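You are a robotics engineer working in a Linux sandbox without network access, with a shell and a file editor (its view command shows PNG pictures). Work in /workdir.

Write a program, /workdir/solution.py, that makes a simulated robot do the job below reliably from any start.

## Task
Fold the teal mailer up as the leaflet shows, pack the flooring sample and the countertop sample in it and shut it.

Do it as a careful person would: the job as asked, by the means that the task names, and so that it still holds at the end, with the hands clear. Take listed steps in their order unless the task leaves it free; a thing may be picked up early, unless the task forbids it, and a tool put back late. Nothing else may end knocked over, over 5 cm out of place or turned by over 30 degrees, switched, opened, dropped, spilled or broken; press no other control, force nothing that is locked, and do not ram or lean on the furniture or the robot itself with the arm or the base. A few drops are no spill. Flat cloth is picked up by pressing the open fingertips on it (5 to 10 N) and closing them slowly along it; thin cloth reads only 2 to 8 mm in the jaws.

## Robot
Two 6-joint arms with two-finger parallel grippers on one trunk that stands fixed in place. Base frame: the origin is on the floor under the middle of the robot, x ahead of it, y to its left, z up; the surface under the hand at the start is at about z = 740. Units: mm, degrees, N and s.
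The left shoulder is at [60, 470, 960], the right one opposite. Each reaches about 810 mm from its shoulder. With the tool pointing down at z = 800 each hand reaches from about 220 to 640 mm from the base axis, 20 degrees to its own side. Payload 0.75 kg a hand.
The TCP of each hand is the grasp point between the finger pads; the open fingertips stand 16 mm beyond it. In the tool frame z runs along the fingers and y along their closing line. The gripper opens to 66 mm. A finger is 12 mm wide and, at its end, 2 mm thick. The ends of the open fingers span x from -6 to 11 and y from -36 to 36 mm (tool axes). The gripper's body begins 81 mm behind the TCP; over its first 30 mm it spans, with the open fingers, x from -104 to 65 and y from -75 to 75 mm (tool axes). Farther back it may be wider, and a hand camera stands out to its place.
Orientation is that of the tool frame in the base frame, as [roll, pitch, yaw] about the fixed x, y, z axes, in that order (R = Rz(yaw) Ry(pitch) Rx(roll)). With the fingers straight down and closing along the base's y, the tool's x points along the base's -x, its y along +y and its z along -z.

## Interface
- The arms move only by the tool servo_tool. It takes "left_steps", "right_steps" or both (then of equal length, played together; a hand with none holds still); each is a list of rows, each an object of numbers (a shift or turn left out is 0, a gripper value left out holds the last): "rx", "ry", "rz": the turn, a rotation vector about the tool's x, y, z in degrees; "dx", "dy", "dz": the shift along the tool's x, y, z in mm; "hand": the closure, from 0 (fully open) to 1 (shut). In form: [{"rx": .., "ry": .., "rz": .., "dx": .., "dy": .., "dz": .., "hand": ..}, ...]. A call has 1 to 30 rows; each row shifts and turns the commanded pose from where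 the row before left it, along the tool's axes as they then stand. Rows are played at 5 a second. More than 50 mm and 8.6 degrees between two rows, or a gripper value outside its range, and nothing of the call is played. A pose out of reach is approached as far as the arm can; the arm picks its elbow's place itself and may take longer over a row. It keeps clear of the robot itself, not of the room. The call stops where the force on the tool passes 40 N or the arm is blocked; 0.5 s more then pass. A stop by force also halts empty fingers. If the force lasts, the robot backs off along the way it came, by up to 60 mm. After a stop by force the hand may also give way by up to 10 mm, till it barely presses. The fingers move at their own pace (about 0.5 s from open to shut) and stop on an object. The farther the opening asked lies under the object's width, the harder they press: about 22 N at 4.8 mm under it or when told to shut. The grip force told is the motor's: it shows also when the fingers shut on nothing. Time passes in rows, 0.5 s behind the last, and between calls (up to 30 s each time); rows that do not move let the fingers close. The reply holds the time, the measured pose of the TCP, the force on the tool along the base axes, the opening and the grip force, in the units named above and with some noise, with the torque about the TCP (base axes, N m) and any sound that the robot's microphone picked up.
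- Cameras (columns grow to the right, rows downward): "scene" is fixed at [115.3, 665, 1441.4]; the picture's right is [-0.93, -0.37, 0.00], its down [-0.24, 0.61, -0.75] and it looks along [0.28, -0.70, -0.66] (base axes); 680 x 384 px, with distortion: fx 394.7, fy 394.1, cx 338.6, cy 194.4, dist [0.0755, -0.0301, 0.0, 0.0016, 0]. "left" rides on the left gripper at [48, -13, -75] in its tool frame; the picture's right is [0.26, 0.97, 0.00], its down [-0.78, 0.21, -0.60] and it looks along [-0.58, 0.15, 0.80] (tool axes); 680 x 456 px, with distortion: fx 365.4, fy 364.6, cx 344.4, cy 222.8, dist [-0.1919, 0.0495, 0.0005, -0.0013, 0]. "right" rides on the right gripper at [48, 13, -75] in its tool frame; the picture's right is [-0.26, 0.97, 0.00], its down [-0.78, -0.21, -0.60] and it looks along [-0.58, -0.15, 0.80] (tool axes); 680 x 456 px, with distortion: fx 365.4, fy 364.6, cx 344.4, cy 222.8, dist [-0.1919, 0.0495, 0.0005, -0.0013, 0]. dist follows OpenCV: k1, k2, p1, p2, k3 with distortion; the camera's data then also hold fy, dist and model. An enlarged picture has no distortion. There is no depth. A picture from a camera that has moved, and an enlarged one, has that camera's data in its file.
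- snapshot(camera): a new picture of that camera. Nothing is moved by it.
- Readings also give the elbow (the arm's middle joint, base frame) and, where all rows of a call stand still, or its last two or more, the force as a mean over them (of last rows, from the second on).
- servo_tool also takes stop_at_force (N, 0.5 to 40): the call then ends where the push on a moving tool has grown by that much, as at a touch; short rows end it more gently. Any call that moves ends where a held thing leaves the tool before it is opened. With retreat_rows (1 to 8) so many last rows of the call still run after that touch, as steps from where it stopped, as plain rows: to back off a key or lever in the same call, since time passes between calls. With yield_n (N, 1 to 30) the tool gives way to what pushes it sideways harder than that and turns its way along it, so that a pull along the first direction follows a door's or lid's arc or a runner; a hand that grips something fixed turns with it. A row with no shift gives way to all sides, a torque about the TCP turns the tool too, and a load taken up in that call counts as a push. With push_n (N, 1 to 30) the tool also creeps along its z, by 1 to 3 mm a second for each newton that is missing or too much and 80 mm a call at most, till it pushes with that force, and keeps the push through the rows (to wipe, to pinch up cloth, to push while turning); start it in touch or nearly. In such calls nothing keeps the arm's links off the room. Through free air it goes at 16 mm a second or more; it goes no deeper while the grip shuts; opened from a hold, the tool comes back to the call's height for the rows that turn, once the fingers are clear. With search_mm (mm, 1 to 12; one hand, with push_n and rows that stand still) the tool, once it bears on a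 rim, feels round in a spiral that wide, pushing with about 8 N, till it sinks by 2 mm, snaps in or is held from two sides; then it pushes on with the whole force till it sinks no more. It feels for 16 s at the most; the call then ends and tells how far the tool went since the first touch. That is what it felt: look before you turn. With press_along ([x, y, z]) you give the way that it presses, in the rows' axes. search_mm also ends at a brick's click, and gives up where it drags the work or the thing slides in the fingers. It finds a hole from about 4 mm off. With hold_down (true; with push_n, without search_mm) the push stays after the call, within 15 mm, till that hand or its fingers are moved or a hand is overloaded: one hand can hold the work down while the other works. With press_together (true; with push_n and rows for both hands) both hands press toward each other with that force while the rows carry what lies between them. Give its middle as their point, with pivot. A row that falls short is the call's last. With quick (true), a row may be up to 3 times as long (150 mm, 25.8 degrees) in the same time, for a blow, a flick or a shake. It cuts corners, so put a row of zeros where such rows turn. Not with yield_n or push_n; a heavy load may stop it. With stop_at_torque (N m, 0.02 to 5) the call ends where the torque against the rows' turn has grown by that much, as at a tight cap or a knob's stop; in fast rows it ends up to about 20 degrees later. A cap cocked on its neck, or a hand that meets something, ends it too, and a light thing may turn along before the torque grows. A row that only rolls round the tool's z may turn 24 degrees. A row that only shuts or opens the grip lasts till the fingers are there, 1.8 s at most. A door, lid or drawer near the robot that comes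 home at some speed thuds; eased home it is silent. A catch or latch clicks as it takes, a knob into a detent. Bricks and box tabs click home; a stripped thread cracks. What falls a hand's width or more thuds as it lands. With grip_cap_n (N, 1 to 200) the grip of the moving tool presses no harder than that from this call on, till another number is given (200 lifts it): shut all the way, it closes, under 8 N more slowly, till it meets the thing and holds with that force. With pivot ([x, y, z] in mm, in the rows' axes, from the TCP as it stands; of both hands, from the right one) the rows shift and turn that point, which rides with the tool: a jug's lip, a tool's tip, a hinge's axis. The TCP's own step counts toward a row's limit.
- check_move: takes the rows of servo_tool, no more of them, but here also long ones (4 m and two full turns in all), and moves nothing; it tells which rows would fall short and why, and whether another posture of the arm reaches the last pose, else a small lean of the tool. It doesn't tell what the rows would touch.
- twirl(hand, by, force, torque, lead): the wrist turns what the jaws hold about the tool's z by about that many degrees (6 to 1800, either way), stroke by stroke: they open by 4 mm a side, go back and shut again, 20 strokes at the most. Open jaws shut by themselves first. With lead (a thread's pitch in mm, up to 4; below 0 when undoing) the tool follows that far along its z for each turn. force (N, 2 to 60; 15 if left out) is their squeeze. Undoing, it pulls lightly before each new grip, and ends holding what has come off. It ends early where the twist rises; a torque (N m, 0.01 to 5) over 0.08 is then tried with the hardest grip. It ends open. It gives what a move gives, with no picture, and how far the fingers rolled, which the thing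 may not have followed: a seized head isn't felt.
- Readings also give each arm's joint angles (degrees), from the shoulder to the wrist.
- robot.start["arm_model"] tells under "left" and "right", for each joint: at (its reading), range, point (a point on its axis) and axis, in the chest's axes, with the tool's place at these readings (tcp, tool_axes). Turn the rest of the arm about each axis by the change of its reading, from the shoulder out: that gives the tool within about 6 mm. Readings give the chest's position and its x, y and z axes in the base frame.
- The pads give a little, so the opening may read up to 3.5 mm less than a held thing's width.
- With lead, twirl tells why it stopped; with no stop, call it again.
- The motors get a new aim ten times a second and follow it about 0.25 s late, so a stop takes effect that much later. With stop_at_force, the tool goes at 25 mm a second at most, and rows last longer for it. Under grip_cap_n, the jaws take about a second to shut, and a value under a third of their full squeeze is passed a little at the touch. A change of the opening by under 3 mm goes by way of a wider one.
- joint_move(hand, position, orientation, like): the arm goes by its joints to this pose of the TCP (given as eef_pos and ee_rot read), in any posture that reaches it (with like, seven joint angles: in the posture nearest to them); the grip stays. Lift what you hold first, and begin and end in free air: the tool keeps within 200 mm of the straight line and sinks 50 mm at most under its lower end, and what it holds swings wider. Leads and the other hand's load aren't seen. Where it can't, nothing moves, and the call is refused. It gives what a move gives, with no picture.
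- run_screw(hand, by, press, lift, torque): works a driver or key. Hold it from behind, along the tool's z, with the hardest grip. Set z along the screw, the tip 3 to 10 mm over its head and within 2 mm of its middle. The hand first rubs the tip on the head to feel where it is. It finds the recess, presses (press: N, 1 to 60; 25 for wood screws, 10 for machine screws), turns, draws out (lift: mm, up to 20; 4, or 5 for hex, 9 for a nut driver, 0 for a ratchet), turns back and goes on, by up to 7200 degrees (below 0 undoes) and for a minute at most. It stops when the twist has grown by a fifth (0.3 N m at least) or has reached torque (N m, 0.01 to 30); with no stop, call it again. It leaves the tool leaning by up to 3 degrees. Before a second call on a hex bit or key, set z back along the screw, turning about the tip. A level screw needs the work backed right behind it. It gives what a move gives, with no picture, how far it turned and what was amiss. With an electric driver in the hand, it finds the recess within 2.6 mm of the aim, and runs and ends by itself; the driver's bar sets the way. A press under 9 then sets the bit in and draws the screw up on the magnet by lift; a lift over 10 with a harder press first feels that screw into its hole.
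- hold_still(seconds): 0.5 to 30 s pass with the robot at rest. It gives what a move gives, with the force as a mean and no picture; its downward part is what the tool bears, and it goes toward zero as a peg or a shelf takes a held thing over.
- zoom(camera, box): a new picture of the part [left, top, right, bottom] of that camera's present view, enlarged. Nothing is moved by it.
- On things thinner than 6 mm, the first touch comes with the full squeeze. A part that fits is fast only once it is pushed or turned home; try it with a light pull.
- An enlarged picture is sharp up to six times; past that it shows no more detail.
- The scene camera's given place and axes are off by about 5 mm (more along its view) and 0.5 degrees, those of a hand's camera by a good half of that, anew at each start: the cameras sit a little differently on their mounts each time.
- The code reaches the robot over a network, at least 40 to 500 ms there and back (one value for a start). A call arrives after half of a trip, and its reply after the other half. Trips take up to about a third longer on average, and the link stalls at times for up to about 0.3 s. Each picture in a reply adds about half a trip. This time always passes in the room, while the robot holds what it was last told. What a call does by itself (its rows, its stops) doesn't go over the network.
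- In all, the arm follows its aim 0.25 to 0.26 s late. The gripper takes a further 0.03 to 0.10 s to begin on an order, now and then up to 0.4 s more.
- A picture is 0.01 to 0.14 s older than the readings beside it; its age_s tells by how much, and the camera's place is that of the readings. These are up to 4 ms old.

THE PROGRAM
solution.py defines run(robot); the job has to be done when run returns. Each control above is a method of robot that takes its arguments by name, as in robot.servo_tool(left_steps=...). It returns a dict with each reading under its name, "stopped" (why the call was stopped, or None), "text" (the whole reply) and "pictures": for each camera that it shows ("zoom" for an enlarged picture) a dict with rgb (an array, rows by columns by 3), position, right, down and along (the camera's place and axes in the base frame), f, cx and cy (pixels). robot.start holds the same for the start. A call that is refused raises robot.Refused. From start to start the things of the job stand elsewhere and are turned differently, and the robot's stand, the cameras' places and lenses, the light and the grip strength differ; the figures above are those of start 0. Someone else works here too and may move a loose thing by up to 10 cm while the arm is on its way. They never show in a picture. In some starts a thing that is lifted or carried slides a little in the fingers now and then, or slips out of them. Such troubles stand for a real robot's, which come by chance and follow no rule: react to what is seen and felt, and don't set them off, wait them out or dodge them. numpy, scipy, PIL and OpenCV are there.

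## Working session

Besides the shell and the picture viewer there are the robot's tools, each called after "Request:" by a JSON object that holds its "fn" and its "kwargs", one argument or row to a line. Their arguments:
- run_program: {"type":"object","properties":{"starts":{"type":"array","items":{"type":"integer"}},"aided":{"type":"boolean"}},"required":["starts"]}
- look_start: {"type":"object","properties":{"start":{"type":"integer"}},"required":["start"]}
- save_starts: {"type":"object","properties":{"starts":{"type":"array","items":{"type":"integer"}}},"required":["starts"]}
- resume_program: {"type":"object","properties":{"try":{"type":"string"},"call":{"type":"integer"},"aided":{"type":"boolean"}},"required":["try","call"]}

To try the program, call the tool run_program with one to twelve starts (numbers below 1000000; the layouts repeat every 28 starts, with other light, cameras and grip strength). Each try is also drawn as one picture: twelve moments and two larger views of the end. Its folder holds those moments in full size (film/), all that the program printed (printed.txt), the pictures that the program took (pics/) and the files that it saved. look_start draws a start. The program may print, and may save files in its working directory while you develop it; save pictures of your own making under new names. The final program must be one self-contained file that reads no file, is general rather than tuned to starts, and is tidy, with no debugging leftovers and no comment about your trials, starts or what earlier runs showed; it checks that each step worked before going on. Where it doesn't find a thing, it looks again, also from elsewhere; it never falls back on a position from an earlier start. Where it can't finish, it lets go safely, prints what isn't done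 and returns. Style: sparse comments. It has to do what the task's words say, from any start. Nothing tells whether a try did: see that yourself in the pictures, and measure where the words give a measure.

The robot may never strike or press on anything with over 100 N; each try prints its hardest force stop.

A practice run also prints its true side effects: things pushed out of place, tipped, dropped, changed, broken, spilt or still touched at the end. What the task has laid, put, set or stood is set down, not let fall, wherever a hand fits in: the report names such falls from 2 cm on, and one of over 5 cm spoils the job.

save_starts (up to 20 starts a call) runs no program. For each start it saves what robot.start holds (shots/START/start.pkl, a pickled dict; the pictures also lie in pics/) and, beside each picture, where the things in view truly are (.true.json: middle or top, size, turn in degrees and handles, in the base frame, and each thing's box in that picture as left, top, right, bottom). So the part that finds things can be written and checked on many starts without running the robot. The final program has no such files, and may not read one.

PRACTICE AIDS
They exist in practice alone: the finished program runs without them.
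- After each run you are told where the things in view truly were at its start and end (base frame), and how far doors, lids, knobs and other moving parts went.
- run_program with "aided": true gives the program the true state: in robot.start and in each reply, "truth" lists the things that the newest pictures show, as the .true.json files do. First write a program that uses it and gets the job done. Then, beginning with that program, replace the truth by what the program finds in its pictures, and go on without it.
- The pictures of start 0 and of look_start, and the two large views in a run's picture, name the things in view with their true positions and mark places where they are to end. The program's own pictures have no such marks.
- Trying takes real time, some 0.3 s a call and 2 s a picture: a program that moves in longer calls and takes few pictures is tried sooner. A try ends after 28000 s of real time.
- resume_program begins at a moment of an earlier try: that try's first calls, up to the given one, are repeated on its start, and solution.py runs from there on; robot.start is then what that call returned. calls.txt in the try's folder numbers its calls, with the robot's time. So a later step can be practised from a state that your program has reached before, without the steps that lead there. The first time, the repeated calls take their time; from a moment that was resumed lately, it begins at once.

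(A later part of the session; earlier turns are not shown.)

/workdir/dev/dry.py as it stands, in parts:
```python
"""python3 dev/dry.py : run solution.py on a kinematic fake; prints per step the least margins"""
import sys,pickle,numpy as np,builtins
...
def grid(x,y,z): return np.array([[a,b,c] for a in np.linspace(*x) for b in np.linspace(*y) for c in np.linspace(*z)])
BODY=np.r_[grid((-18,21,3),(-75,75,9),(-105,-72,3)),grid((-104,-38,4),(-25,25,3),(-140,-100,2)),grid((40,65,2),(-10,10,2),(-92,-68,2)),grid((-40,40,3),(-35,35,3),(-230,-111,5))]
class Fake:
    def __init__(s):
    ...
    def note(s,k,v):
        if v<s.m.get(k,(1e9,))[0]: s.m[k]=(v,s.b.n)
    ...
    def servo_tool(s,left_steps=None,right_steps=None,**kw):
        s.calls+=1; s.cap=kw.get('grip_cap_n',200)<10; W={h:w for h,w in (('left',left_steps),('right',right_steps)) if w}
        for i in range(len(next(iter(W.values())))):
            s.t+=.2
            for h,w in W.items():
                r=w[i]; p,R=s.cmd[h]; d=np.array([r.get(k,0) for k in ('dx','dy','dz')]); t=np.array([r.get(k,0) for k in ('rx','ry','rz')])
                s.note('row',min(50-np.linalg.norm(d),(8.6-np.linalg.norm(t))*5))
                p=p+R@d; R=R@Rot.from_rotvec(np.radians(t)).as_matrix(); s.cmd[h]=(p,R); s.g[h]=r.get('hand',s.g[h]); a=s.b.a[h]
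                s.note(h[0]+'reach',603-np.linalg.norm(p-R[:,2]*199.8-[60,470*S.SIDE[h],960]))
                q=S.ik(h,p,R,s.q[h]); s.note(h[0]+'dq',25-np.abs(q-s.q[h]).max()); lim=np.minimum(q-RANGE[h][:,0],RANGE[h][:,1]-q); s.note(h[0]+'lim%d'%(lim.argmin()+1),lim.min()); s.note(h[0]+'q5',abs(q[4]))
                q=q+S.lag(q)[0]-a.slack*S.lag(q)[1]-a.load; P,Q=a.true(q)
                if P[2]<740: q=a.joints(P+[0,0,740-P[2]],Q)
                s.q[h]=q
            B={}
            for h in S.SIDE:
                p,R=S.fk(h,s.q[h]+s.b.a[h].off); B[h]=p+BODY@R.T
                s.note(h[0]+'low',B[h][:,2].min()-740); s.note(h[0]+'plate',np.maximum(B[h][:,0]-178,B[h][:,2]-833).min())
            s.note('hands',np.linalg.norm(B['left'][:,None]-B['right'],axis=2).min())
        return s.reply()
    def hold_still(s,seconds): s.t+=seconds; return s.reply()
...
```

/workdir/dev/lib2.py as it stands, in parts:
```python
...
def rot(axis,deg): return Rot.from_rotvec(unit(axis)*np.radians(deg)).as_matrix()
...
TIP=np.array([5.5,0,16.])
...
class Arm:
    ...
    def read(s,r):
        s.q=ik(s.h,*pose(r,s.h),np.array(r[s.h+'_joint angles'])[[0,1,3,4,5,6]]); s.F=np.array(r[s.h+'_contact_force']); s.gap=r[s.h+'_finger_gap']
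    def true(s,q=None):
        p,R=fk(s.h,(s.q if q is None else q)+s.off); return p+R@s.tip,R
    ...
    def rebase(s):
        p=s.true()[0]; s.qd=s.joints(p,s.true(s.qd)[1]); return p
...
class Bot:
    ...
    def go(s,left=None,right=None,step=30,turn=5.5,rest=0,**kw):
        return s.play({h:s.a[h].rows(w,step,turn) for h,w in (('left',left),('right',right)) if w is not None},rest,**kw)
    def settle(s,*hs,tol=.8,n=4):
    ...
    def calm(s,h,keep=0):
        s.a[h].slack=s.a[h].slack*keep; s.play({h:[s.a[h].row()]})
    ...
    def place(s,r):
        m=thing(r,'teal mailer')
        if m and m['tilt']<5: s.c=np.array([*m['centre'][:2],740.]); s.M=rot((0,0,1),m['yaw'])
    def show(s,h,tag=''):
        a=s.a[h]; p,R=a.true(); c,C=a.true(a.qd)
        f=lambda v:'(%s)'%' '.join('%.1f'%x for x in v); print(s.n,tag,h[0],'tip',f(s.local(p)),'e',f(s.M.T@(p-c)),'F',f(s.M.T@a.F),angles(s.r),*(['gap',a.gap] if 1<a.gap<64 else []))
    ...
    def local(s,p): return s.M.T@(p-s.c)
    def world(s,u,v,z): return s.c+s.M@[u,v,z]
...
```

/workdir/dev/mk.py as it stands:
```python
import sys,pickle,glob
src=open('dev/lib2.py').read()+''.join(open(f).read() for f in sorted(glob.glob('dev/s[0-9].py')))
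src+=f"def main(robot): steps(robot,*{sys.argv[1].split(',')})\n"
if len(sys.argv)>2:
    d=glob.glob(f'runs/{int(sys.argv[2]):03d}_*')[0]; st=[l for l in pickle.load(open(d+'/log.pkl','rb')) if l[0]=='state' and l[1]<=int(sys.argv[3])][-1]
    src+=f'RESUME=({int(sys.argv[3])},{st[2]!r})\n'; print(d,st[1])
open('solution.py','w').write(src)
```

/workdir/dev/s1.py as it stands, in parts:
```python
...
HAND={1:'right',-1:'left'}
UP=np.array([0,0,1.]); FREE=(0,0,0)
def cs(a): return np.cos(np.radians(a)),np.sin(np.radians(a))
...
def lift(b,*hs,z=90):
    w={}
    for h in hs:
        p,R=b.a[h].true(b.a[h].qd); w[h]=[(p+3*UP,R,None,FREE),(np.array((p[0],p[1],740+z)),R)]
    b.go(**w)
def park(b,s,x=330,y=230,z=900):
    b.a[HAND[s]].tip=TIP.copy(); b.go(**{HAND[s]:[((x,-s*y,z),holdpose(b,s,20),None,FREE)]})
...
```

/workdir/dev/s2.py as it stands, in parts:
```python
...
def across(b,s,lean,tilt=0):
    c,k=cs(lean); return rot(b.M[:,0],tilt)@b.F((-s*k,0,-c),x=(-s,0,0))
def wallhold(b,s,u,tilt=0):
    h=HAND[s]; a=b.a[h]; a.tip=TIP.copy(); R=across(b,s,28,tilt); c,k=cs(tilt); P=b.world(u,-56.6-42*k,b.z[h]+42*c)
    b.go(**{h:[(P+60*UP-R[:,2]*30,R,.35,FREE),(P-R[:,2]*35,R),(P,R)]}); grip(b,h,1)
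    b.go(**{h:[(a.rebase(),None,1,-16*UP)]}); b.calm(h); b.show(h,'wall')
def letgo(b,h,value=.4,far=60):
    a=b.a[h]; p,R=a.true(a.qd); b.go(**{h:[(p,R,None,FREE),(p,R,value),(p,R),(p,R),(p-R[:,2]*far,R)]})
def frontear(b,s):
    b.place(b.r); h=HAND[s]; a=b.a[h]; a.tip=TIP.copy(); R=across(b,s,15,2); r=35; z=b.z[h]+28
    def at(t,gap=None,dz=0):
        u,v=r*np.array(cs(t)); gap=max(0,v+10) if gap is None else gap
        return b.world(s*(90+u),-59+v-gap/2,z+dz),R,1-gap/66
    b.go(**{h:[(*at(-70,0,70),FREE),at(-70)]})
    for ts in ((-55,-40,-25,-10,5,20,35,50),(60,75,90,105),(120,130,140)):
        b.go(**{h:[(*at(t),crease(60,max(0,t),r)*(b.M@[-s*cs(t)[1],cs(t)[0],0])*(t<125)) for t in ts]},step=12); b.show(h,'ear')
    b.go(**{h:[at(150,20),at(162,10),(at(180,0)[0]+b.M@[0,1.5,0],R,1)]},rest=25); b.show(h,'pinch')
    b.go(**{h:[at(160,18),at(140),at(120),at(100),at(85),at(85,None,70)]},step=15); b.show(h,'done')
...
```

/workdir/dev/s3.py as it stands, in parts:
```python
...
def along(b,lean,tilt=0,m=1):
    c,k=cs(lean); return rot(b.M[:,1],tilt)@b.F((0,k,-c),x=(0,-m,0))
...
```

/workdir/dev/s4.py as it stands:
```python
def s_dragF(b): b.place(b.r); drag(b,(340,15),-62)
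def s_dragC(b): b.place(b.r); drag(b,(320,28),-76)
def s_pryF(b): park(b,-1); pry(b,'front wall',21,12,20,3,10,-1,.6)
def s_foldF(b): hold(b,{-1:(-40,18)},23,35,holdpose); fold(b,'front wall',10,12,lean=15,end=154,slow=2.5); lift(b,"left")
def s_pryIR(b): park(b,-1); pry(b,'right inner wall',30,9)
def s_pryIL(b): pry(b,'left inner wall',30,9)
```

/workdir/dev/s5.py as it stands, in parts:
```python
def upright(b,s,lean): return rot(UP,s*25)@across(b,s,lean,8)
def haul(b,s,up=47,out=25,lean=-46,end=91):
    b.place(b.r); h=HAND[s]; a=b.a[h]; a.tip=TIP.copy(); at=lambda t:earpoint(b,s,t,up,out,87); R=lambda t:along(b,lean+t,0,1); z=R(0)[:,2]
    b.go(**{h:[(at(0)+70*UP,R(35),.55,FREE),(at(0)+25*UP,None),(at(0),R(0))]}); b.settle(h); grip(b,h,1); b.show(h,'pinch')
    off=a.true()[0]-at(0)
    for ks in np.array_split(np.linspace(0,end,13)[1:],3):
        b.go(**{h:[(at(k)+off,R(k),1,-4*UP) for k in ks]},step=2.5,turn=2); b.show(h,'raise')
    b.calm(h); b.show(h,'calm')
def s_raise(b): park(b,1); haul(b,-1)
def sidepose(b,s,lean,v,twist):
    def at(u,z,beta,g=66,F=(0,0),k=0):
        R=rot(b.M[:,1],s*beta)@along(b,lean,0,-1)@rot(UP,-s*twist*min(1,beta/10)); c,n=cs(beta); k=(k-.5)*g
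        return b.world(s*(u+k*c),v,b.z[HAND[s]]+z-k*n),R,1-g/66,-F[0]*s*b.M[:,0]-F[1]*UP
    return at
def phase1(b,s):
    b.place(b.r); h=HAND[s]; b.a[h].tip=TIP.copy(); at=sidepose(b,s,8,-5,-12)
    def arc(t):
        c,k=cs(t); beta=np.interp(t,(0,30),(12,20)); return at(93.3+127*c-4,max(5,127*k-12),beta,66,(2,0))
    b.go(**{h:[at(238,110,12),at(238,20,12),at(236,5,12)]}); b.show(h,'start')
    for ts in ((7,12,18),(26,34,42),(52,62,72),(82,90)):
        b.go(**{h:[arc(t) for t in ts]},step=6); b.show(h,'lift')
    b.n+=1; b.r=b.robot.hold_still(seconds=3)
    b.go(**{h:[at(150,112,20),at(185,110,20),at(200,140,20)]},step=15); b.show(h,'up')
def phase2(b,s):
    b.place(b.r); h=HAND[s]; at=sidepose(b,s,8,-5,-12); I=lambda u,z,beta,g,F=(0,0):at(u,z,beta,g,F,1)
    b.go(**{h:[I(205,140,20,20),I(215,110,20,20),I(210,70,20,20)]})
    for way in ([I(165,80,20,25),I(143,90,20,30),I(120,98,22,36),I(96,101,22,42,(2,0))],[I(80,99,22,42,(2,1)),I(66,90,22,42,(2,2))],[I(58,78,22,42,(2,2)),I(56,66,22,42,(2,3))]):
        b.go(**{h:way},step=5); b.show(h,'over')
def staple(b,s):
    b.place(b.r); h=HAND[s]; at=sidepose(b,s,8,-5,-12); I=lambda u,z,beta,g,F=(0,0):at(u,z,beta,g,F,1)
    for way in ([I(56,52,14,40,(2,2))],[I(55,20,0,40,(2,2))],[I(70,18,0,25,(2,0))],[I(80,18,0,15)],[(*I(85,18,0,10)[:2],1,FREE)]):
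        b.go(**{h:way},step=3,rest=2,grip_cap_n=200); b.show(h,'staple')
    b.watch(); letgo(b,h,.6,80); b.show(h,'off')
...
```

Request:
{"fn": "run_program", "kwargs": {
  "starts": [4],
  "aided": true
}}

```text
start 4: the program ran to its end; ended at 33 s after 150 calls; force stops 0; side effects: none; picture: runs/058_start4/film.png
truly, at the start (base frame, mm): teal mailer middle [339.0, 38.0, 741.0], turned -89.0 degrees; flooring sample middle [428.0, -337.0, 748.0], turned 99.0 degrees; teal mailer inside top [343.0, 38.0, 743.0], turned -89.0 degrees; countertop sample middle [332.0, 350.0, 748.0], turned 54.0 degrees; teal mailer left back ear middle [425.0, 155.0, 741.0], turned to 0.0 degrees (shut 90.0, open 0.0); teal mailer left wall top middle [337.0, 200.0, 741.0], turned to 0.0 degrees (shut 90.0, open 0.0); teal mailer left inner wall middle [336.0, 235.0, 741.0], turned to 0.0 degrees (shut 90.0, open 0.0); teal mailer left outer wall middle [337.0, 164.0, 741.0], turned to -0.0 degrees (shut 90.0, open 0.0); teal mailer left lid wing middle [514.0, 147.0, 741.0], turned to 0.0 degrees (shut 90.0, open 0.0); teal mailer right wall top middle [341.0, -124.0, 741.0], turned to 0.0 degrees (shut 90.0, open 0.0); teal mailer back wall middle [428.0, 40.0, 741.0], turned to -0.0 degrees (shut 90.0, open 0.0); teal mailer right outer wall middle [341.0, -88.0, 741.0], turned to -0.0 degrees (shut 90.0, open 0.0); teal mailer right inner wall middle [342.0, -159.0, 741.0], turned to 0.0 degrees (shut 90.0, open 0.0); teal mailer left front ear middle [250.0, 152.0, 741.0], turned to -0.0 degrees (shut 90.0, open 0.0); teal mailer lid middle [515.0, 41.0, 741.0], turned to -0.0 degrees (shut 90.0, open 0.0); teal mailer right front ear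 middle [253.0, -78.0, 741.0], turned to -0.0 degrees (shut 90.0, open 0.0)
truly, at the end (base frame, mm): teal mailer middle [339.0, 38.0, 741.0], turned -89.0 degrees; flooring sample middle [428.0, -337.0, 748.0], turned 99.0 degrees; teal mailer inside top [343.0, 38.0, 743.0], turned -89.0 degrees; countertop sample middle [332.0, 350.0, 748.0], turned 54.0 degrees; teal mailer left back ear middle [425.0, 155.0, 741.0], turned to 0.0 degrees (shut 90.0, open 0.0); teal mailer left wall top middle [337.0, 200.0, 741.0], turned to 0.0 degrees (shut 90.0, open 0.0); teal mailer left inner wall middle [336.0, 235.0, 741.0], turned to 0.0 degrees (shut 90.0, open 0.0); teal mailer left outer wall middle [337.0, 164.0, 741.0], turned to -0.0 degrees (shut 90.0, open 0.0); teal mailer left lid wing middle [514.0, 147.0, 741.0], turned to 0.0 degrees (shut 90.0, open 0.0); teal mailer right wall top middle [341.0, -124.0, 741.0], turned to 0.0 degrees (shut 90.0, open 0.0); teal mailer back wall middle [428.0, 40.0, 741.0], turned to -0.0 degrees (shut 90.0, open 0.0); teal mailer right outer wall middle [341.0, -88.0, 741.0], turned to -0.0 degrees (shut 90.0, open 0.0); teal mailer right inner wall middle [342.0, -159.0, 741.0], turned to 0.0 degrees (shut 90.0, open 0.0); teal mailer left front ear middle [250.0, 152.0, 741.0], turned to -0.0 degrees (shut 90.0, open 0.0); teal mailer lid middle [515.0, 41.0, 741.0], turned to -0.0 degrees (shut 90.0, open 0.0); teal mailer right front ear middle [253.0, -78.0, 741.0], turned to -0.0 degrees (shut 90.0, open 0.0)
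truly, parts that move: teal mailer left back ear turns from 90 (shut) to 0 (open) degrees: 0 at the start, 0 to 0 on the way, 0 at the end; teal mailer left wall top turns from 90 (shut) to 0 (open) degrees: 0 at the start, 0 to 0 on the way, 0 at the end; teal mailer left inner wall turns from 90 (shut) to 0 (open) degrees: 0 at the start, 0 to 0 on the way, 0 at the end; teal mailer left outer wall turns from 90 (shut) to 0 (open) degrees: -0 at the start, -0 to -0 on the way, -0 at the end; teal mailer left lid wing turns from 90 (shut) to 0 (open) degrees: 0 at the start, 0 to 0 on the way, 0 at the end; teal mailer right wall top turns from 90 (shut) to 0 (open) degrees: 0 at the start, 0 to 0 on the way, 0 at the end; teal mailer back wall turns from 90 (shut) to 0 (open) degrees: -0 at the start, -0 to -0 on the way, -0 at the end; teal mailer right outer wall turns from 90 (shut) to 0 (open) degrees: -0 at the start, -0 to -0 on the way, -0 at the end
== map from call 0
left hand would fall short: row 18, 19, 20, 21, 22, 23, 24, 25, 26, 27, 28, 29, 30 (row 18: the arm would meet the robot's body; short by 3.0 mm and 0.0 degrees; no clear posture reaches the last pose from here)
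left hand would fall short: row 15, 16, 17, 18, 19, 20, 21, 22, 23, 24, 25, 26, 27, 28, 29, 30 (row 15: the arm would meet the robot's body; short by 7.0 mm and 0.0 degrees; no clear posture reaches the last pose from here)
left hand would fall short: row 16, 17, 18, 19, 20, 21, 22, 23, 24, 25, 26, 27, 28, 29, 30 (row 16: the arm would meet the robot's body; short by 9.0 mm and 0.0 degrees; no clear posture reaches the last pose from here)
== end 0
real 92
```

```bash
cd /workdir && cat > dev/c2.py <<'E'
import pickle,re,numpy as np
from scipy.optimize import least_squares
np.set_printoptions(precision=1,suppress=True,linewidth=200)
D=[]
for way,t in pickle.load(open('runs/058_start4/map.pkl','rb')):
    m=re.search(r"\(row (\d+): the arm would meet the robot's body",t)
    if m and int(m[1])>2:
        p,R=way[int(m[1])-1]; D.append((p+[3,0,0],R))
    elif not m: print(t[:90])
print(len(D))
P=np.array([d[0] for d in D]); R=np.array([d[1] for d in D])
def dist(pts):
    W=P[:,None]+np.einsum('nij,kj->nki',R,pts); dx=W[...,0]-178; dz=W[...,2]-833
    return np.hypot(np.maximum(dx,0),np.maximum(dz,0))+np.minimum(np.maximum(dx,dz),0)
def grid(x,y,z): return np.array([[a,b,c] for a in np.linspace(*x) for b in np.linspace(*y) for c in np.linspace(*z)])
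F=np.array([[x*t+5.5*(1-t),s*(33+30*t),16-68*t] for t in np.linspace(0,1,6) for x in(-25,31) for s in(1,-1)])
parts=dict(rail=grid((-18,21,3),(-75,75,9),(-105,-72,3)),prot=grid((-104,-38,4),(-25,25,3),(-140,-100,2)),cam=grid((40,65,2),(-23,-3,2),(-92,-68,2)),body=grid((-40,40,3),(-35,35,3),(-230,-111,5)),fing=F)
T=np.array([dist(v).min(1) for v in parts.values()]).T
for k,n in enumerate(parts):
    m=T.argmin(1)==k; print(n,m.sum(),np.sort(T.min(1)[m]).round())
E
python3 dev/c2.py
```

```text
left hand would fall short: row 4, 5, 6, 7, 8, 9, 10, 11, 12, 13, 14, 15, 16, 17, 18, 19, 
left hand would fall short: row 1, 2, 3, 4, 5, 6, 7, 8, 9, 10, 11, 12, 13, 14, 15, 16, 17,
left hand would fall short: row 2, 3, 4, 5, 6, 7, 8, 9, 10, 11, 12, 13, 14, 15, 16, 17, 18
left hand would fall short: row 1, 2, 3, 4, 5, 6, 7, 8, 9, 10, 11, 12, 13, 14, 15, 16, 17,
left hand would fall short: row 10, 11, 12, 13, 15, 16, 17, 18, 19, 20, 21, 22, 23, 24, 25
left hand would fall short: row 1, 2, 3, 4, 5, 22, 23, 24, 25, 26, 27, 28, 29, 30 (row 1: 
left hand would fall short: row 1, 2, 3, 4, 5, 6, 7, 8, 9, 10, 11, 12, 13, 14, 15, 16, 17,
left hand would fall short: row 2, 3, 4, 5, 6, 7, 8, 9, 10, 11, 12, 13, 14, 15, 16, 17, 18
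left hand would fall short: row 2, 18, 19, 20, 21, 22, 23, 24, 25, 26, 27, 28, 29, 30 (row
141
rail 34 [-10. -10. -10.  -9.  -9.  -9.  -9.  -9.  -9.  -8.  -8.  -7.  -6.  -6.  -6.  -6.  -6.  -5.  -5.  -5.  -5.  -5.  -5.  -4.  -4.  -4.  -3.  -3.  -2.  -2.  -2.  -1.  -1.  -0.]
prot 1 [4.]
cam 24 [-14. -11. -11.  -9.  -8.  -8.  -8.  -8.  -7.  -7.  -7.  -7.  -6.  -6.  -6.  -6.  -6.  -5.  -5.  -4.  -4.  -4.  -3.   2.]
body 0 []
fing 82 [-13. -12. -11. -11. -11. -11. -10.  -9.  -9.  -8.  -8.  -8.  -8.  -8.  -7.  -7.  -7.  -7.  -7.  -6.  -6.  -6.  -6.  -6.  -6.  -6.  -6.  -6.  -6.  -6.  -5.  -5.  -5.  -5.  -5.  -5.  -5.  -5.  -5.
  -4.  -4.  -4.  -4.  -4.  -4.  -4.  -4.  -4.  -4.  -4.  -4.  -4.  -3.  -3.  -3.  -3.  -3.  -3.  -3.  -3.  -3.  -2.  -2.  -2.  -2.  -2.  -2.  -2.  -2.  -1.  -1.  -1.  -1.  -1.  -0.  -0.  -0.  -0.
   0.   0.   1.   2.]
```

```bash
cd /workdir && python3 - <<'E'
s=open('dev/dry.py').read()
s=s.replace("grid((-40,40,3),(-35,35,3),(-230,-111,5))]","grid((-40,40,3),(-35,35,3),(-230,-111,5))]\nFING=np.array([[x*t+5.5*(1-t),s*(33+30*t),16-68*t] for t in np.linspace(0,1,8) for x in(-25,31) for s in(1,-1)])")
s=s.replace("s.note(h[0]+'plate',np.maximum(B[h][:,0]-178,B[h][:,2]-833).min())","p,R=s.cmd[h]; W=p+np.r_[BODY,FING]@R.T; s.note(h[0]+'plate',np.maximum(W[:,0]-175,W[:,2]-830).min())")
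open('dev/dry.py','w').write(s)
s=open('dev/s2.py').read()
s=s.replace("R=across(b,s,15,2); r=35; z=b.z[h]+28","R=across(b,s,15,2); r=35; z=b.z[h]+31")
s=s.replace("return b.world(s*(90+u),-59+v-gap/2,z+dz),R,1-gap/66","return b.world(s*(90+u),-59+v-gap/2,z+dz),rot(b.M[:,0],np.interp(t,(-10,50),(-12,0)))@R,1-gap/66")
s=s.replace("[(*at(-70,0,70),FREE),at(-70)]","[(*at(-55,0,70),FREE),at(-55)]").replace("((-55,-40,-25","((-40,-25")
s+='''
def carry(b,h,c,yaw):
    a=b.a[h]; b.place(b.r); p,R=a.true(a.qd); uv=b.local(p); R=b.M.T@R; y0=np.degrees(np.arctan2(b.M[1,0],b.M[0,0])); c0=b.c; c=np.array([*c,740.]); n=int(2+abs(yaw-y0)/8)
    b.go(**{h:[(c0+(c-c0)*t+rot(UP,y0+(yaw-y0)*t)@uv+UP,rot(UP,y0+(yaw-y0)*t)@R,None,FREE) for t in np.arange(1,n+1)/n]},step=8,turn=3); b.settle(h); b.c=c; b.M=rot(UP,yaw); b.show(h,'carried')
    b.go(**{h:[(a.rebase()-UP,None,1,-16*UP)]}); b.calm(h)
def s_earL2(b): carry(b,'right',(310,0),-90); frontear(b,-1); lift(b,'left',z=130); carry(b,'right',(308,25),-76); letgo(b,'right')
def s_wh(b): wallhold(b,1,40)
'''
open('dev/s2.py','w').write(s)
E
python3 dev/mk.py earL2,pryIR,raise,p1R,p2R,stR 57 131 && python3 dev/dry.py dragC,wh,earL2,pryIR,raise,p1R,p2R,stR 2>&1 | tail -12
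```

```text
runs/057_start4 131
    b.go(**{HAND[s]:[(b.world(*uv,90),pose(b,s,lean),1,FREE),(b.world(*uv,7),None)] for s,uv in spots.items()})
    ~~~~^^^^^^^^^^^^^^^^^^^^^^^^^^^^^^^^^^^^^^^^^^^^^^^^^^^^^^^^^^^^^^^^^^^^^^^^^^^^^^^^^^^^^^^^^^^^^^^^^^^^^^^
  File "/workdir/solution.py", line 112, in go
    return s.play({h:s.a[h].rows(w,step,turn) for h,w in (('left',left),('right',right)) if w is not None},rest,**kw)
           ~~~~~~^^^^^^^^^^^^^^^^^^^^^^^^^^^^^^^^^^^^^^^^^^^^^^^^^^^^^^^^^^^^^^^^^^^^^^^^^^^^^^^^^^^^^^^^^^^^^^^^^^^^
  File "/workdir/solution.py", line 95, in play
    s.n+=1; s.r=s.robot.servo_tool(**{h+'_steps':[{k:x for k,x in r.items() if k!='at'} for r in v[i:i+30]] for h,v in rows.items()},**kw); stop=s.r['stopped']
                ~~~~~~~~~~~~~~~~~~^^^^^^^^^^^^^^^^^^^^^^^^^^^^^^^^^^^^^^^^^^^^^^^^^^^^^^^^^^^^^^^^^^^^^^^^^^^^^^^^^^^^^^^^^^^^^^^^^^^^^^^^
  File "/workdir/dev/dry.py", line 28, in servo_tool
    for h,w in W.items():
               ^^^^^^^
AttributeError: 'numpy.ndarray' object has no attribute 'items'. Did you mean: 'item'?
```

```bash
cd /workdir && sed -i 's/W=p+np.r_\[BODY,FING\]@R.T; s.note(h\[0\]+.plate.,np.maximum(W\[:,0\]-175,W\[:,2\]-830)/K=p+np.r_[BODY,FING]@R.T; s.note(h[0]+"plate",np.maximum(K[:,0]-175,K[:,2]-830)/' dev/dry.py && python3 dev/dry.py dragC,wh,earL2,pryIR,raise,p1R,p2R,stR 2>&1 | tail -12
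```

```text
dragC calls 0 8 5s 
wh calls 8 12 5s 
earL2 calls 12 26 19s lplate=1@16 rplate=6@14
pryIR calls 26 40 18s 
raise calls 40 47 14s llow=28@42 llim2=9@42
p1R calls 47 55 21s 
p2R calls 55 59 9s rlim6=10@56
stR calls 59 66 7s hands=12@61
```

Request:
{"fn": "resume_program", "kwargs": {
  "try": "057_start4",
  "call": 131,
  "aided": true
}}

```text
start 4: the program ran to its end; ended at 416 s after 63 calls; force stops 0; side effects: mailer front is still touched; mailer left back ear is still touched; picture: runs/059_start4/film.png
truly, at the start (base frame, mm): teal mailer middle [339.0, 38.0, 741.0], turned -89.0 degrees; flooring sample middle [428.0, -337.0, 748.0], turned 99.0 degrees; teal mailer inside top [343.0, 38.0, 743.0], turned -89.0 degrees; countertop sample middle [332.0, 350.0, 748.0], turned 54.0 degrees; teal mailer left back ear middle [425.0, 155.0, 741.0], turned to 0.0 degrees (shut 90.0, open 0.0); teal mailer left wall top middle [337.0, 200.0, 741.0], turned to 0.0 degrees (shut 90.0, open 0.0); teal mailer left inner wall middle [336.0, 235.0, 741.0], turned to 0.0 degrees (shut 90.0, open 0.0); teal mailer left outer wall middle [337.0, 164.0, 741.0], turned to -0.0 degrees (shut 90.0, open 0.0); teal mailer left lid wing middle [514.0, 147.0, 741.0], turned to 0.0 degrees (shut 90.0, open 0.0); teal mailer right wall top middle [341.0, -124.0, 741.0], turned to 0.0 degrees (shut 90.0, open 0.0); teal mailer back wall middle [428.0, 40.0, 741.0], turned to -0.0 degrees (shut 90.0, open 0.0); teal mailer right outer wall middle [341.0, -88.0, 741.0], turned to -0.0 degrees (shut 90.0, open 0.0); teal mailer right inner wall middle [342.0, -159.0, 741.0], turned to 0.0 degrees (shut 90.0, open 0.0); teal mailer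 left front ear middle [250.0, 152.0, 741.0], turned to -0.0 degrees (shut 90.0, open 0.0); teal mailer lid middle [515.0, 41.0, 741.0], turned to -0.0 degrees (shut 90.0, open 0.0); teal mailer right front ear middle [253.0, -78.0, 741.0], turned to -0.0 degrees (shut 90.0, open 0.0)
truly, at the end (base frame, mm): teal mailer middle [253.0, 11.0, 742.0], turned -73.0 degrees; flooring sample middle [428.0, -337.0, 748.0], turned 99.0 degrees; teal mailer inside top [257.0, 12.0, 743.0], turned -73.0 degrees; countertop sample middle [332.0, 350.0, 748.0], turned 54.0 degrees; teal mailer left back ear middle [295.0, 117.0, 779.0], turned to 90.5 degrees (shut 90.0, open 0.0); teal mailer right inner wall middle [284.0, -91.0, 814.0], turned to 62.9 degrees (shut 90.0, open 0.0); teal mailer right front ear middle [250.0, -84.0, 772.0], turned to 89.5 degrees (shut 90.0, open 0.0); teal mailer right wall top middle [292.0, -117.0, 796.0], turned to 37.5 degrees (shut 90.0, open 0.0); teal mailer left lid wing middle [376.0, 158.0, 803.0], turned to 0.4 degrees (shut 90.0, open 0.0); teal mailer right outer wall middle [286.0, -98.0, 767.0], turned to 51.3 degrees (shut 90.0, open 0.0); teal mailer back wall middle [334.0, 35.0, 758.0], turned to 31.0 degrees (shut 90.0, open 0.0); teal mailer left outer wall middle [218.0, 132.0, 742.0], turned to 0.6 degrees (shut 90.0, open 0.0); teal mailer left front ear middle [200.0, 84.0, 772.0], turned to 100.6 degrees (shut 90.0, open 0.0); teal mailer front wall middle [201.0, -5.0, 774.0], turned to 92.4 degrees (shut 90.0, open 0.0); teal mailer lid middle [407.0, 56.0, 803.0], turned to -0.7 degrees (shut 90.0, open 0.0); teal mailer right back ear middle [346.0, -55.0, 779.0], turned to 89.7 degrees (shut 90.0, open 0.0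)
truly, parts that move: teal mailer left back ear turns from 90 (shut) to 0 (open) degrees: 0 at the start, 0 to 91.6 on the way, 90.5 at the end; teal mailer left wall top turns from 90 (shut) to 0 (open) degrees: 0 at the start, 0 to 0.6 on the way, 0.5 at the end; teal mailer left inner wall turns from 90 (shut) to 0 (open) degrees: 0 at the start, 0 to 0 on the way, 0 at the end; teal mailer left outer wall turns from 90 (shut) to 0 (open) degrees: -0 at the start, -0 to 0.6 on the way, 0.6 at the end; teal mailer left lid wing turns from 90 (shut) to 0 (open) degrees: 0 at the start, 0 to 0.4 on the way, 0.4 at the end; teal mailer right wall top turns from 90 (shut) to 0 (open) degrees: 0 at the start, -0.1 to 66.5 on the way, 37.5 at the end; teal mailer back wall turns from 90 (shut) to 0 (open) degrees: -0 at the start, -0.1 to 31.3 on the way, 31 at the end; teal mailer right outer wall turns from 90 (shut) to 0 (open) degrees: -0 at the start, -0.1 to 90.7 on the way, 51.3 at the end
p (-92.0 35.3 47.6) e (-5.0 3.8 -1.7) F (-4.8 5.0 1.4) M253,13,741/-74/0 bw=31 fw=92 lfe=101 rbe=102 riw=10 gap 2.3
== p1R from call 175
177 start r tip (203.0 -5.6 10.1) e (-0.7 -0.6 1.8) F (1.6 -1.9 3.5) M252,12,742/-74/0 bw=31 fw=92 lfe=101 rbe=102 rfe=100 riw=10
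178 lift r tip (183.9 -8.1 29.9) e (5.4 -3.1 -3.3) F (1.2 3.4 -3.7) M251,17,741/-75/0 bw=31 fw=92 lfe=101 rbe=102 rfe=100 riw=20 row=1 rwt=6
179 lift r tip (153.6 -7.1 78.9) e (0.9 -2.1 -1.8) F (2.8 -0.8 -6.4) M250,16,742/-76/0 bw=31 fw=92 lfe=101 rbe=102 rfe=100 riw=27 row=19 rwt=12
180 lift r tip (97.5 -5.4 116.8) e (-0.1 -0.4 0.3) F (8.4 -5.7 0.3) M250,16,742/-76/0 bw=31 fw=92 lfe=101 rbe=102 rfe=100 riw=25 row=56 rwt=11
181 lift r tip (58.4 -5.7 123.1) e (0.1 -0.7 0.4) F (6.8 -5.8 0.6) M250,16,742/-76/0 bw=31 fw=92 lfe=101 rbe=102 rfe=100 riw=21 row=80 rwt=8
183 up r tip (170.2 -6.4 146.6) e (1.2 -1.4 -1.0) F (-0.6 -0.2 -6.2) M250,16,742/-76/0 bw=31 fw=92 lfe=101 rbe=102 rfe=100 riw=13 row=42 rwt=1
== p2R from call 183
185 over r tip (115.0 -6.0 90.3) e (-0.5 -1.0 0.7) F (4.3 -3.8 2.3) M250,15,742/-76/1 bw=31 fw=92 lfe=101 rbe=102 rfe=100 riw=16 row=84 rwt=4 gap 42.3
186 over r tip (88.1 -5.2 77.8) e (2.6 -0.2 -0.8) F (8.0 -5.4 3.6) M250,16,742/-76/0 bw=31 fw=92 lfe=101 rbe=102 rfe=100 riw=28 row=91 rwt=28 gap 41.8
187 over r tip (74.7 -4.3 58.7) e (-0.8 0.7 4.2) F (7.3 -4.7 9.4) M250,16,741/-76/0 bw=31 fw=92 lfe=101 rbe=102 rfe=100 riw=32 row=91 rwt=62 gap 42.4
== stR from call 187
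188 staple r tip (75.1 -3.3 47.3) e (-0.3 1.7 3.8) F (6.2 -3.3 5.1) M250,16,742/-76/0 bw=31 fw=91 lfe=101 rbe=102 rfe=100 riw=54 row=90 rwt=66 gap 41.3
189 staple r tip (74.1 -5.0 18.1) e (-0.9 0.0 1.7) F (7.1 -5.3 2.6) M251,15,741/-76/0 bw=31 fw=91 lfe=101 rbe=95 rfe=98 riw=83 row=90 rwt=66 gap 40.4
190 staple r tip (81.8 -3.5 16.8) e (-0.7 1.5 2.4) F (-6.0 2.7 -4.2) M251,15,742/-75/0 bw=31 fw=91 lfe=101 rbe=92 rfe=92 riw=98 row=89 rwt=66 gap 25.7
191 staple r tip (88.1 -3.8 15.6) e (0.6 1.2 1.2) F (-6.9 3.4 -4.3) M251,15,742/-75/0 bw=31 fw=91 lfe=101 rbe=90 rfe=90 riw=110 row=90 rwt=66 gap 15.3
192 staple r tip (88.9 -4.0 16.7) e (-1.1 1.0 2.3) F (-11.0 4.7 0.5) M251,14,742/-75/0 bw=31 fw=91 lfe=101 rbe=90 rfe=90 riw=114 row=90 rwt=66 gap 8.2
    M251,14,742/-75/0 bw=31 fw=91 lbe=92 lfe=101 rbe=90 rfe=90 riw=114 row=90 rwt=66
194 off r tip (90.8 -17.5 92.5) e (0.8 -1.4 -1.1) F (0.0 0.2 -4.3) M253,11,741/-73/0 bw=31 fw=92 l=-1 lbe=90 lfe=101 low=1 rbe=90 rfe=90 riw=63 row=52 rwt=38 gap 26.1
== end 194
real 258
```

```bash
cd /workdir && head -28 runs/059_start4/printed.txt
```

```text
== earL2 from call 131
135 carried r tip (37.1 -56.4 38.3) e (-0.4 0.2 0.0) F (6.8 -4.7 5.7) M311,-2,742/-91/0 fw=90 lfe=-23 rbe=102 rfe=100 gap 2.0
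139 ear l tip (-109.8 -46.1 31.6) e (2.7 4.4 0.8) F (-3.1 -0.7 -3.2) M312,-2,742/-92/0 fw=90 lfe=66 rbe=102 rfe=100 gap 36.3
140 ear l tip (-75.9 -45.7 32.2) e (5.0 1.4 1.4) F (-7.2 -2.2 1.5) M312,-2,742/-92/0 fw=90 lfe=123 rbe=102 rfe=100 gap 44.1
141 ear l tip (-62.3 -49.8 29.5) e (0.9 2.9 -1.3) F (-7.7 -2.8 1.7) M312,-2,742/-92/0 fw=90 lfe=148 rbe=102 rfe=100 gap 32.5
142 pinch l tip (-58.7 -51.5 29.1) e (-3.7 6.0 -1.7) F (-5.1 3.7 4.3) M313,-3,742/-92/0 fw=89 lfe=172 rbe=102 rfe=100 gap 6.3
143 done l tip (-91.9 -42.5 101.3) e (1.2 4.0 0.6) F (-0.9 1.2 -5.2) M312,-3,742/-92/0 fw=90 lfe=101 rbe=102 rfe=100 gap 44.1
149 carried r tip (36.7 -57.2 38.6) e (0.6 -0.0 0.4) F (-0.3 -1.1 -5.5) M305,26,742/-75/0 fw=90 lfe=101 rbe=102 rfe=100 gap 2.0
== pryIR from call 152
edge ref err [-2.7 -0.7  2. ]
166 right inner wall 0 z -3.2 err 0.1 gap 64.1 ['11 g63.7', '18 g63.6', '29 g62.9'] M304,26,742/-75/0 fw=90 lfe=101 rbe=102 rfe=100 riw=10
== raise from call 166
171 pinch l tip (-87.0 104.4 27.7) e (0.0 0.8 1.5) F (9.9 9.6 0.2) M305,24,742/-75/0 fw=90 lfe=101 rbe=102 riw=10 gap 2.3
172 raise l tip (-88.3 83.8 45.7) e (-1.3 -1.5 -2.3) F (8.5 6.7 -2.0) M291,23,746/-75/4 bw=10 fw=90 lfe=101 rbe=102 riw=10 gap 2.3
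173 raise l tip (-90.1 57.4 53.0) e (-3.1 -1.2 -3.0) F (7.9 3.8 -1.5) M265,16,749/-75/7 bw=10 fw=90 lfe=101 rbe=102 riw=10 gap 2.3
174 raise l tip (-92.2 35.6 47.7) e (-5.3 4.0 -1.6) F (-2.9 3.1 7.0) M253,13,741/-74/0 bw=31 fw=92 lfe=101 rbe=102 riw=10 gap 2.3
175 calm l tip (-92.0 35.3 47.6) e (-5.0 3.8 -1.7) F (-4.8 5.0 1.4) M253,13,741/-74/0 bw=31 fw=92 lfe=101 rbe=102 riw=10 gap 2.3
== p1R from call 175
177 start r tip (203.0 -5.6 10.1) e (-0.7 -0.6 1.8) F (1.6 -1.9 3.5) M252,12,742/-74/0 bw=31 fw=92 lfe=101 rbe=102 rfe=100 riw=10
178 lift r tip (183.9 -8.1 29.9) e (5.4 -3.1 -3.3) F (1.2 3.4 -3.7) M251,17,741/-75/0 bw=31 fw=92 lfe=101 rbe=102 rfe=100 riw=20 row=1 rwt=6
179 lift r tip (153.6 -7.1 78.9) e (0.9 -2.1 -1.8) F (2.8 -0.8 -6.4) M250,16,742/-76/0 bw=31 fw=92 lfe=101 rbe=102 rfe=100 riw=27 row=19 rwt=12
180 lift r tip (97.5 -5.4 116.8) e (-0.1 -0.4 0.3) F (8.4 -5.7 0.3) M250,16,742/-76/0 bw=31 fw=92 lfe=101 rbe=102 rfe=100 riw=25 row=56 rwt=11
181 lift r tip (58.4 -5.7 123.1) e (0.1 -0.7 0.4) F (6.8 -5.8 0.6) M250,16,742/-76/0 bw=31 fw=92 lfe=101 rbe=102 rfe=100 riw=21 row=80 rwt=8
183 up r tip (170.2 -6.4 146.6) e (1.2 -1.4 -1.0) F (-0.6 -0.2 -6.2) M250,16,742/-76/0 bw=31 fw=92 lfe=101 rbe=102 rfe=100 riw=13 row=42 rwt=1
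== p2R from call 183
185 over r tip (115.0 -6.0 90.3) e (-0.5 -1.0 0.7) F (4.3 -3.8 2.3) M250,15,742/-76/1 bw=31 fw=92 lfe=101 rbe=102 rfe=100 riw=16 row=84 rwt=4 gap 42.3
186 over r tip (88.1 -5.2 77.8) e (2.6 -0.2 -0.8) F (8.0 -5.4 3.6) M250,16,742/-76/0 bw=31 fw=92 lfe=101 rbe=102 rfe=100 riw=28 row=91 rwt=28 gap 41.8
187 over r tip (74.7 -4.3 58.7) e (-0.8 0.7 4.2) F (7.3 -4.7 9.4) M250,16,741/-76/0 bw=31 fw=92 lfe=101 rbe=102 rfe=100 riw=32 row=91 rwt=62 gap 42.4
```

```bash
cd /workdir
python3 - <<'E'
s=open('dev/s5.py').read()
s=s.replace("def haul(b,s,up=47,out=25,lean=-46,end=91)","def haul(b,s,up=42,out=33,lean=-46,end=95)").replace("along(b,lean+t,0,1)","along(b,lean+min(t,88),0,1)").replace("(at(k)+off,R(k),1,-4*UP) for k in ks","(at(k)+off,R(k),1,-UP*np.interp(k,(40,80),(2,10))) for k in ks")
s=s.replace("def s_raise(b): park(b,1); haul(b,-1)","def s_raise(b): b.place(b.r); wallhold(b,1,40); haul(b,-1); letgo(b,'right',.4,90); b.show('left','alone')")
open('dev/s5.py','w').write(s)
E
python3 dev/mk.py raise,p1R,p2R,stR 59 166
```

```text
runs/059_start4 166
```

Request:
{"fn": "resume_program", "kwargs": {
  "try": "059_start4",
  "call": 166,
  "aided": true
}}

```text
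start 4: the program ran to its end; ended at 429 s after 34 calls; force stops 0; side effects: mailer left back ear is still touched; picture: runs/060_start4/film.png
truly, at the start (base frame, mm): teal mailer middle [339.0, 38.0, 741.0], turned -89.0 degrees; flooring sample middle [428.0, -337.0, 748.0], turned 99.0 degrees; teal mailer inside top [343.0, 38.0, 743.0], turned -89.0 degrees; countertop sample middle [332.0, 350.0, 748.0], turned 54.0 degrees; teal mailer left back ear middle [425.0, 155.0, 741.0], turned to 0.0 degrees (shut 90.0, open 0.0); teal mailer left wall top middle [337.0, 200.0, 741.0], turned to 0.0 degrees (shut 90.0, open 0.0); teal mailer left inner wall middle [336.0, 235.0, 741.0], turned to 0.0 degrees (shut 90.0, open 0.0); teal mailer left outer wall middle [337.0, 164.0, 741.0], turned to -0.0 degrees (shut 90.0, open 0.0); teal mailer left lid wing middle [514.0, 147.0, 741.0], turned to 0.0 degrees (shut 90.0, open 0.0); teal mailer right wall top middle [341.0, -124.0, 741.0], turned to 0.0 degrees (shut 90.0, open 0.0); teal mailer back wall middle [428.0, 40.0, 741.0], turned to -0.0 degrees (shut 90.0, open 0.0); teal mailer right outer wall middle [341.0, -88.0, 741.0], turned to -0.0 degrees (shut 90.0, open 0.0); teal mailer right inner wall middle [342.0, -159.0, 741.0], turned to 0.0 degrees (shut 90.0, open 0.0); teal mailer left front ear middle [250.0, 152.0, 741.0], turned to -0.0 degrees (shut 90.0, open 0.0); teal mailer lid middle [515.0, 41.0, 741.0], turned to -0.0 degrees (shut 90.0, open 0.0); teal mailer right front ear middle [253.0, -78.0, 741.0], turned to -0.0 degrees (shut 90.0, open 0.0)
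truly, at the end (base frame, mm): teal mailer middle [300.0, 29.0, 741.0], turned -78.0 degrees; flooring sample middle [428.0, -337.0, 748.0], turned 99.0 degrees; teal mailer inside top [304.0, 30.0, 743.0], turned -78.0 degrees; countertop sample middle [332.0, 350.0, 748.0], turned 54.0 degrees; teal mailer left back ear middle [311.0, 122.0, 772.0], turned to 93.4 degrees (shut 90.0, open 0.0); teal mailer left front ear middle [251.0, 106.0, 773.0], turned to 100.6 degrees (shut 90.0, open 0.0); teal mailer left outer wall middle [274.0, 153.0, 742.0], turned to 0.5 degrees (shut 90.0, open 0.0); teal mailer left lid wing middle [328.0, 144.0, 861.0], turned to 0.4 degrees (shut 90.0, open 0.0); teal mailer right front ear middle [288.0, -66.0, 773.0], turned to 87.2 degrees (shut 90.0, open 0.0); teal mailer right lid wing middle [372.0, -64.0, 862.0], turned to -0.1 degrees (shut 90.0, open 0.0); teal mailer left wall top middle [266.0, 188.0, 742.0], turned to 0.4 degrees (shut 90.0, open 0.0); teal mailer right back ear middle [347.0, -47.0, 772.0], turned to 101.6 degrees (shut 90.0, open 0.0); teal mailer back wall middle [354.0, 41.0, 774.0], turned to 92.4 degrees (shut 90.0, open 0.0); teal mailer right outer wall middle [326.0, -93.0, 749.0], turned to 14.0 degrees (shut 90.0, open 0.0); teal mailer lid middle [350.0, 40.0, 861.0], turned to -0.0 degrees (shut 90.0, open 0.0); teal mailer front wall middle [244.0, 17.0, 774.0], turned to 89.5 degrees (shut 90.0, open 0.0)
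truly, parts that move: teal mailer left back ear turns from 90 (shut) to 0 (open) degrees: 0 at the start, 0 to 101.7 on the way, 93.4 at the end; teal mailer left wall top turns from 90 (shut) to 0 (open) degrees: 0 at the start, 0 to 0.5 on the way, 0.4 at the end; teal mailer left inner wall turns from 90 (shut) to 0 (open) degrees: 0 at the start, 0 to 0 on the way, -0 at the end; teal mailer left outer wall turns from 90 (shut) to 0 (open) degrees: -0 at the start, -0 to 0.6 on the way, 0.5 at the end; teal mailer left lid wing turns from 90 (shut) to 0 (open) degrees: 0 at the start, 0 to 0.4 on the way, 0.4 at the end; teal mailer right wall top turns from 90 (shut) to 0 (open) degrees: 0 at the start, -1.2 to 14.4 on the way, -1.2 at the end; teal mailer back wall turns from 90 (shut) to 0 (open) degrees: -0 at the start, -0.1 to 92.4 on the way, 92.4 at the end; teal mailer right outer wall turns from 90 (shut) to 0 (open) degrees: -0 at the start, -0.2 to 41.1 on the way, 14 at the end
1 alone l tip (-91.2 19.3 41.5) e (-2.8 -1.1 0.8) F (-2.6 -1.0 9.8) M302,25,741/-75/0 bw=92 fw=90 lbe=90 lfe=101 rbe=102 rfe=100 gap 1.7
== p1R from call 181
183 start r tip (204.3 -7.1 9.2) e (0.5 -2.1 0.9) F (2.8 -4.4 3.5) M302,25,741/-75/0 bw=92 fw=90 lbe=90 lfe=101 riw=10
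184 lift r tip (184.8 -5.5 31.7) e (6.3 -0.5 -1.5) F (1.9 5.2 -3.5) M303,30,741/-76/0 bw=92 fw=90 lbe=93 lfe=101 rfe=100 riw=21 rwt=7
185 lift r tip (152.1 -6.6 80.2) e (-0.6 -1.6 -0.5) F (0.3 1.3 -3.3) M303,30,741/-76/0 bw=92 lbe=93 lfe=101 rbe=102 rfe=100 riw=37 row=14 rwt=14
186 lift r tip (103.2 -5.2 115.0) e (5.7 -0.2 -1.4) F (13.3 -9.2 0.9) M302,30,742/-76/0 bw=92 lbe=93 lfe=101 rbe=102 rfe=100 riw=44 row=41 rwt=14
187 lift r tip (57.6 -6.5 123.7) e (-0.7 -1.5 1.0) F (6.5 -7.2 -0.1) M300,31,741/-78/0 bw=92 fw=90 lbe=94 lfe=101 low=1 rbe=102 rfe=100
189 up r tip (169.7 -7.6 146.7) e (0.7 -2.6 -1.0) F (-0.7 0.2 -6.4) M300,31,741/-78/0 bw=92 fw=90 lbe=94 lfe=101 riw=27 rwt=-1
== p2R from call 189
191 over r tip (113.6 -6.7 90.9) e (-1.8 -1.7 1.3) F (5.1 -5.6 0.7) M300,31,741/-78/0 bw=92 lbe=94 lfe=101 rbe=102 rfe=100 riw=27 row=14 rwt=-1 gap 42.0
192 over r tip (85.5 -6.9 78.9) e (-0.0 -1.9 0.4) F (4.7 -5.0 1.8) M300,31,741/-78/0 bw=92 lbe=94 lfe=101 rbe=102 rfe=100 riw=27 row=14 rwt=-1 gap 42.0
193 over r tip (74.8 -7.2 53.5) e (-0.7 -2.2 -1.1) F (5.1 -5.8 2.5) M300,30,741/-78/0 bw=92 fw=90 lbe=94 lfe=101 rbe=102 rfe=100 row=14 rwt=-1 gap 42.0
== stR from call 193
194 staple r tip (75.9 -6.5 43.0) e (0.5 -1.5 -0.6) F (7.7 -5.2 0.2) M300,30,741/-78/0 bw=92 fw=90 lbe=94 lfe=101 rbe=102 rfe=100 row=14 rwt=-1 gap 39.9
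195 staple r tip (75.2 -5.9 16.6) e (0.2 -0.9 0.2) F (7.4 -4.7 2.4) M300,30,741/-78/0 bw=92 fw=90 lbe=94 lfe=101 rbe=102 rfe=100 riw=27 row=14 rwt=-1 gap 39.9
196 staple r tip (82.6 -3.7 15.7) e (0.1 1.3 1.3) F (-6.0 5.1 -4.7) M300,30,741/-78/0 bw=92 fw=90 lbe=94 lfe=101 rbe=102 rfe=100 riw=27 row=14 rwt=-1 gap 24.9
197 staple r tip (90.1 -4.5 15.0) e (2.6 0.5 0.6) F (-8.5 6.2 -4.4) M300,30,741/-78/0 bw=92 fw=90 lbe=94 lfe=101 rbe=102 rfe=93 riw=27 row=14 rwt=-1 gap 14.6
198 staple r tip (90.4 -4.4 15.4) e (0.4 0.6 1.0) F (-6.8 4.7 -0.5) M300,29,742/-78/0 bw=92 fw=90 lbe=94 lfe=101 rbe=102 rfe=87 riw=27 row=14 rwt=-1 gap 2.0
    M300,29,742/-78/0 bw=92 fw=90 lbe=94 lfe=101 rbe=102 rfe=87 riw=27 row=14 rwt=-1
200 off r tip (91.4 -17.3 93.1) e (1.4 -1.2 -0.5) F (-0.4 -0.2 -5.3) M300,29,741/-78/0 bw=92 fw=90 lbe=93 lfe=101 rbe=102 rfe=87 row=14 gap 26.1
== end 200
real 140
```

```bash
cd /workdir
python3 - <<'E'
s=open('dev/s5.py').read()
a=s.index("def phase1"); e=s.index("def staple")
s=s[:a]+'''def phase1(b,s):
    b.place(b.r); h=HAND[s]; b.a[h].tip=TIP.copy(); at=sidepose(b,s,10,-11,-12)
    def arc(t):
        c,k=cs(t); r=np.interp(t,(0,45),(122,106)); return at(95+r*c,4+r*k,np.interp(t,(40,85),(45,35)),66,(2*k,0))
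    b.go(**{h:[at(240,110,30),at(240,25,45),at(238,5,45)]}); b.show(h,'start')
    for ts in ((0,),(8,16,24,32),(42,52,62,72),(82,92)):
        b.go(**{h:[arc(t) for t in ts]},step=6); b.show(h,'lift')
    b.n+=1; b.r=b.robot.hold_still(seconds=4)
    b.go(**{h:[arc(70),arc(50),at(200,85,35),at(215,120,35)]},step=12); b.show(h,'up')
def phase2(b,s):
    b.place(b.r); h=HAND[s]; at=sidepose(b,s,10,-11,-12); I=lambda u,z,beta,g,F=(0,0):at(u,z,beta,g,F,1)
    b.go(**{h:[I(220,130,35,20),I(215,65,35,20)]}); b.show(h,'round')
    for way in ([I(175,65,35,20),I(150,84,35,25),I(122,97,30,33),I(96,101,24,42,(2,0))],[I(80,99,22,42,(2,1)),I(66,90,22,42,(2,2))],[I(58,78,22,42,(2,2)),I(56,66,22,42,(2,3))]):
        b.go(**{h:way},step=5); b.show(h,'over')
'''+s[e:].replace("sidepose(b,s,8,-5,-12)","sidepose(b,s,10,-11,-12)")
open('dev/s5.py','w').write(s)
E
sed -i 's/drag(b,(320,28),-76)/drag(b,(302,25),-75)/' dev/s4.py; python3 dev/mk.py p1R,p2R,stR 60 181; python3 dev/dry.py dragC,raise,p1R,p2R,stR 2>&1 | tail
```

```text
runs/060_start4 181
dragC calls 0 8 6s 
raise calls 8 19 20s lplate=10@17 rplate=17@11 llim2=11@13
p1R calls 19 30 44s lplate=12@20 rlow=34@21 rlim6=-8@23
p2R calls 30 36 21s rlim6=1@31 lplate=12@31
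stR calls 36 43 7s lplate=12@37 hands=13@38
```

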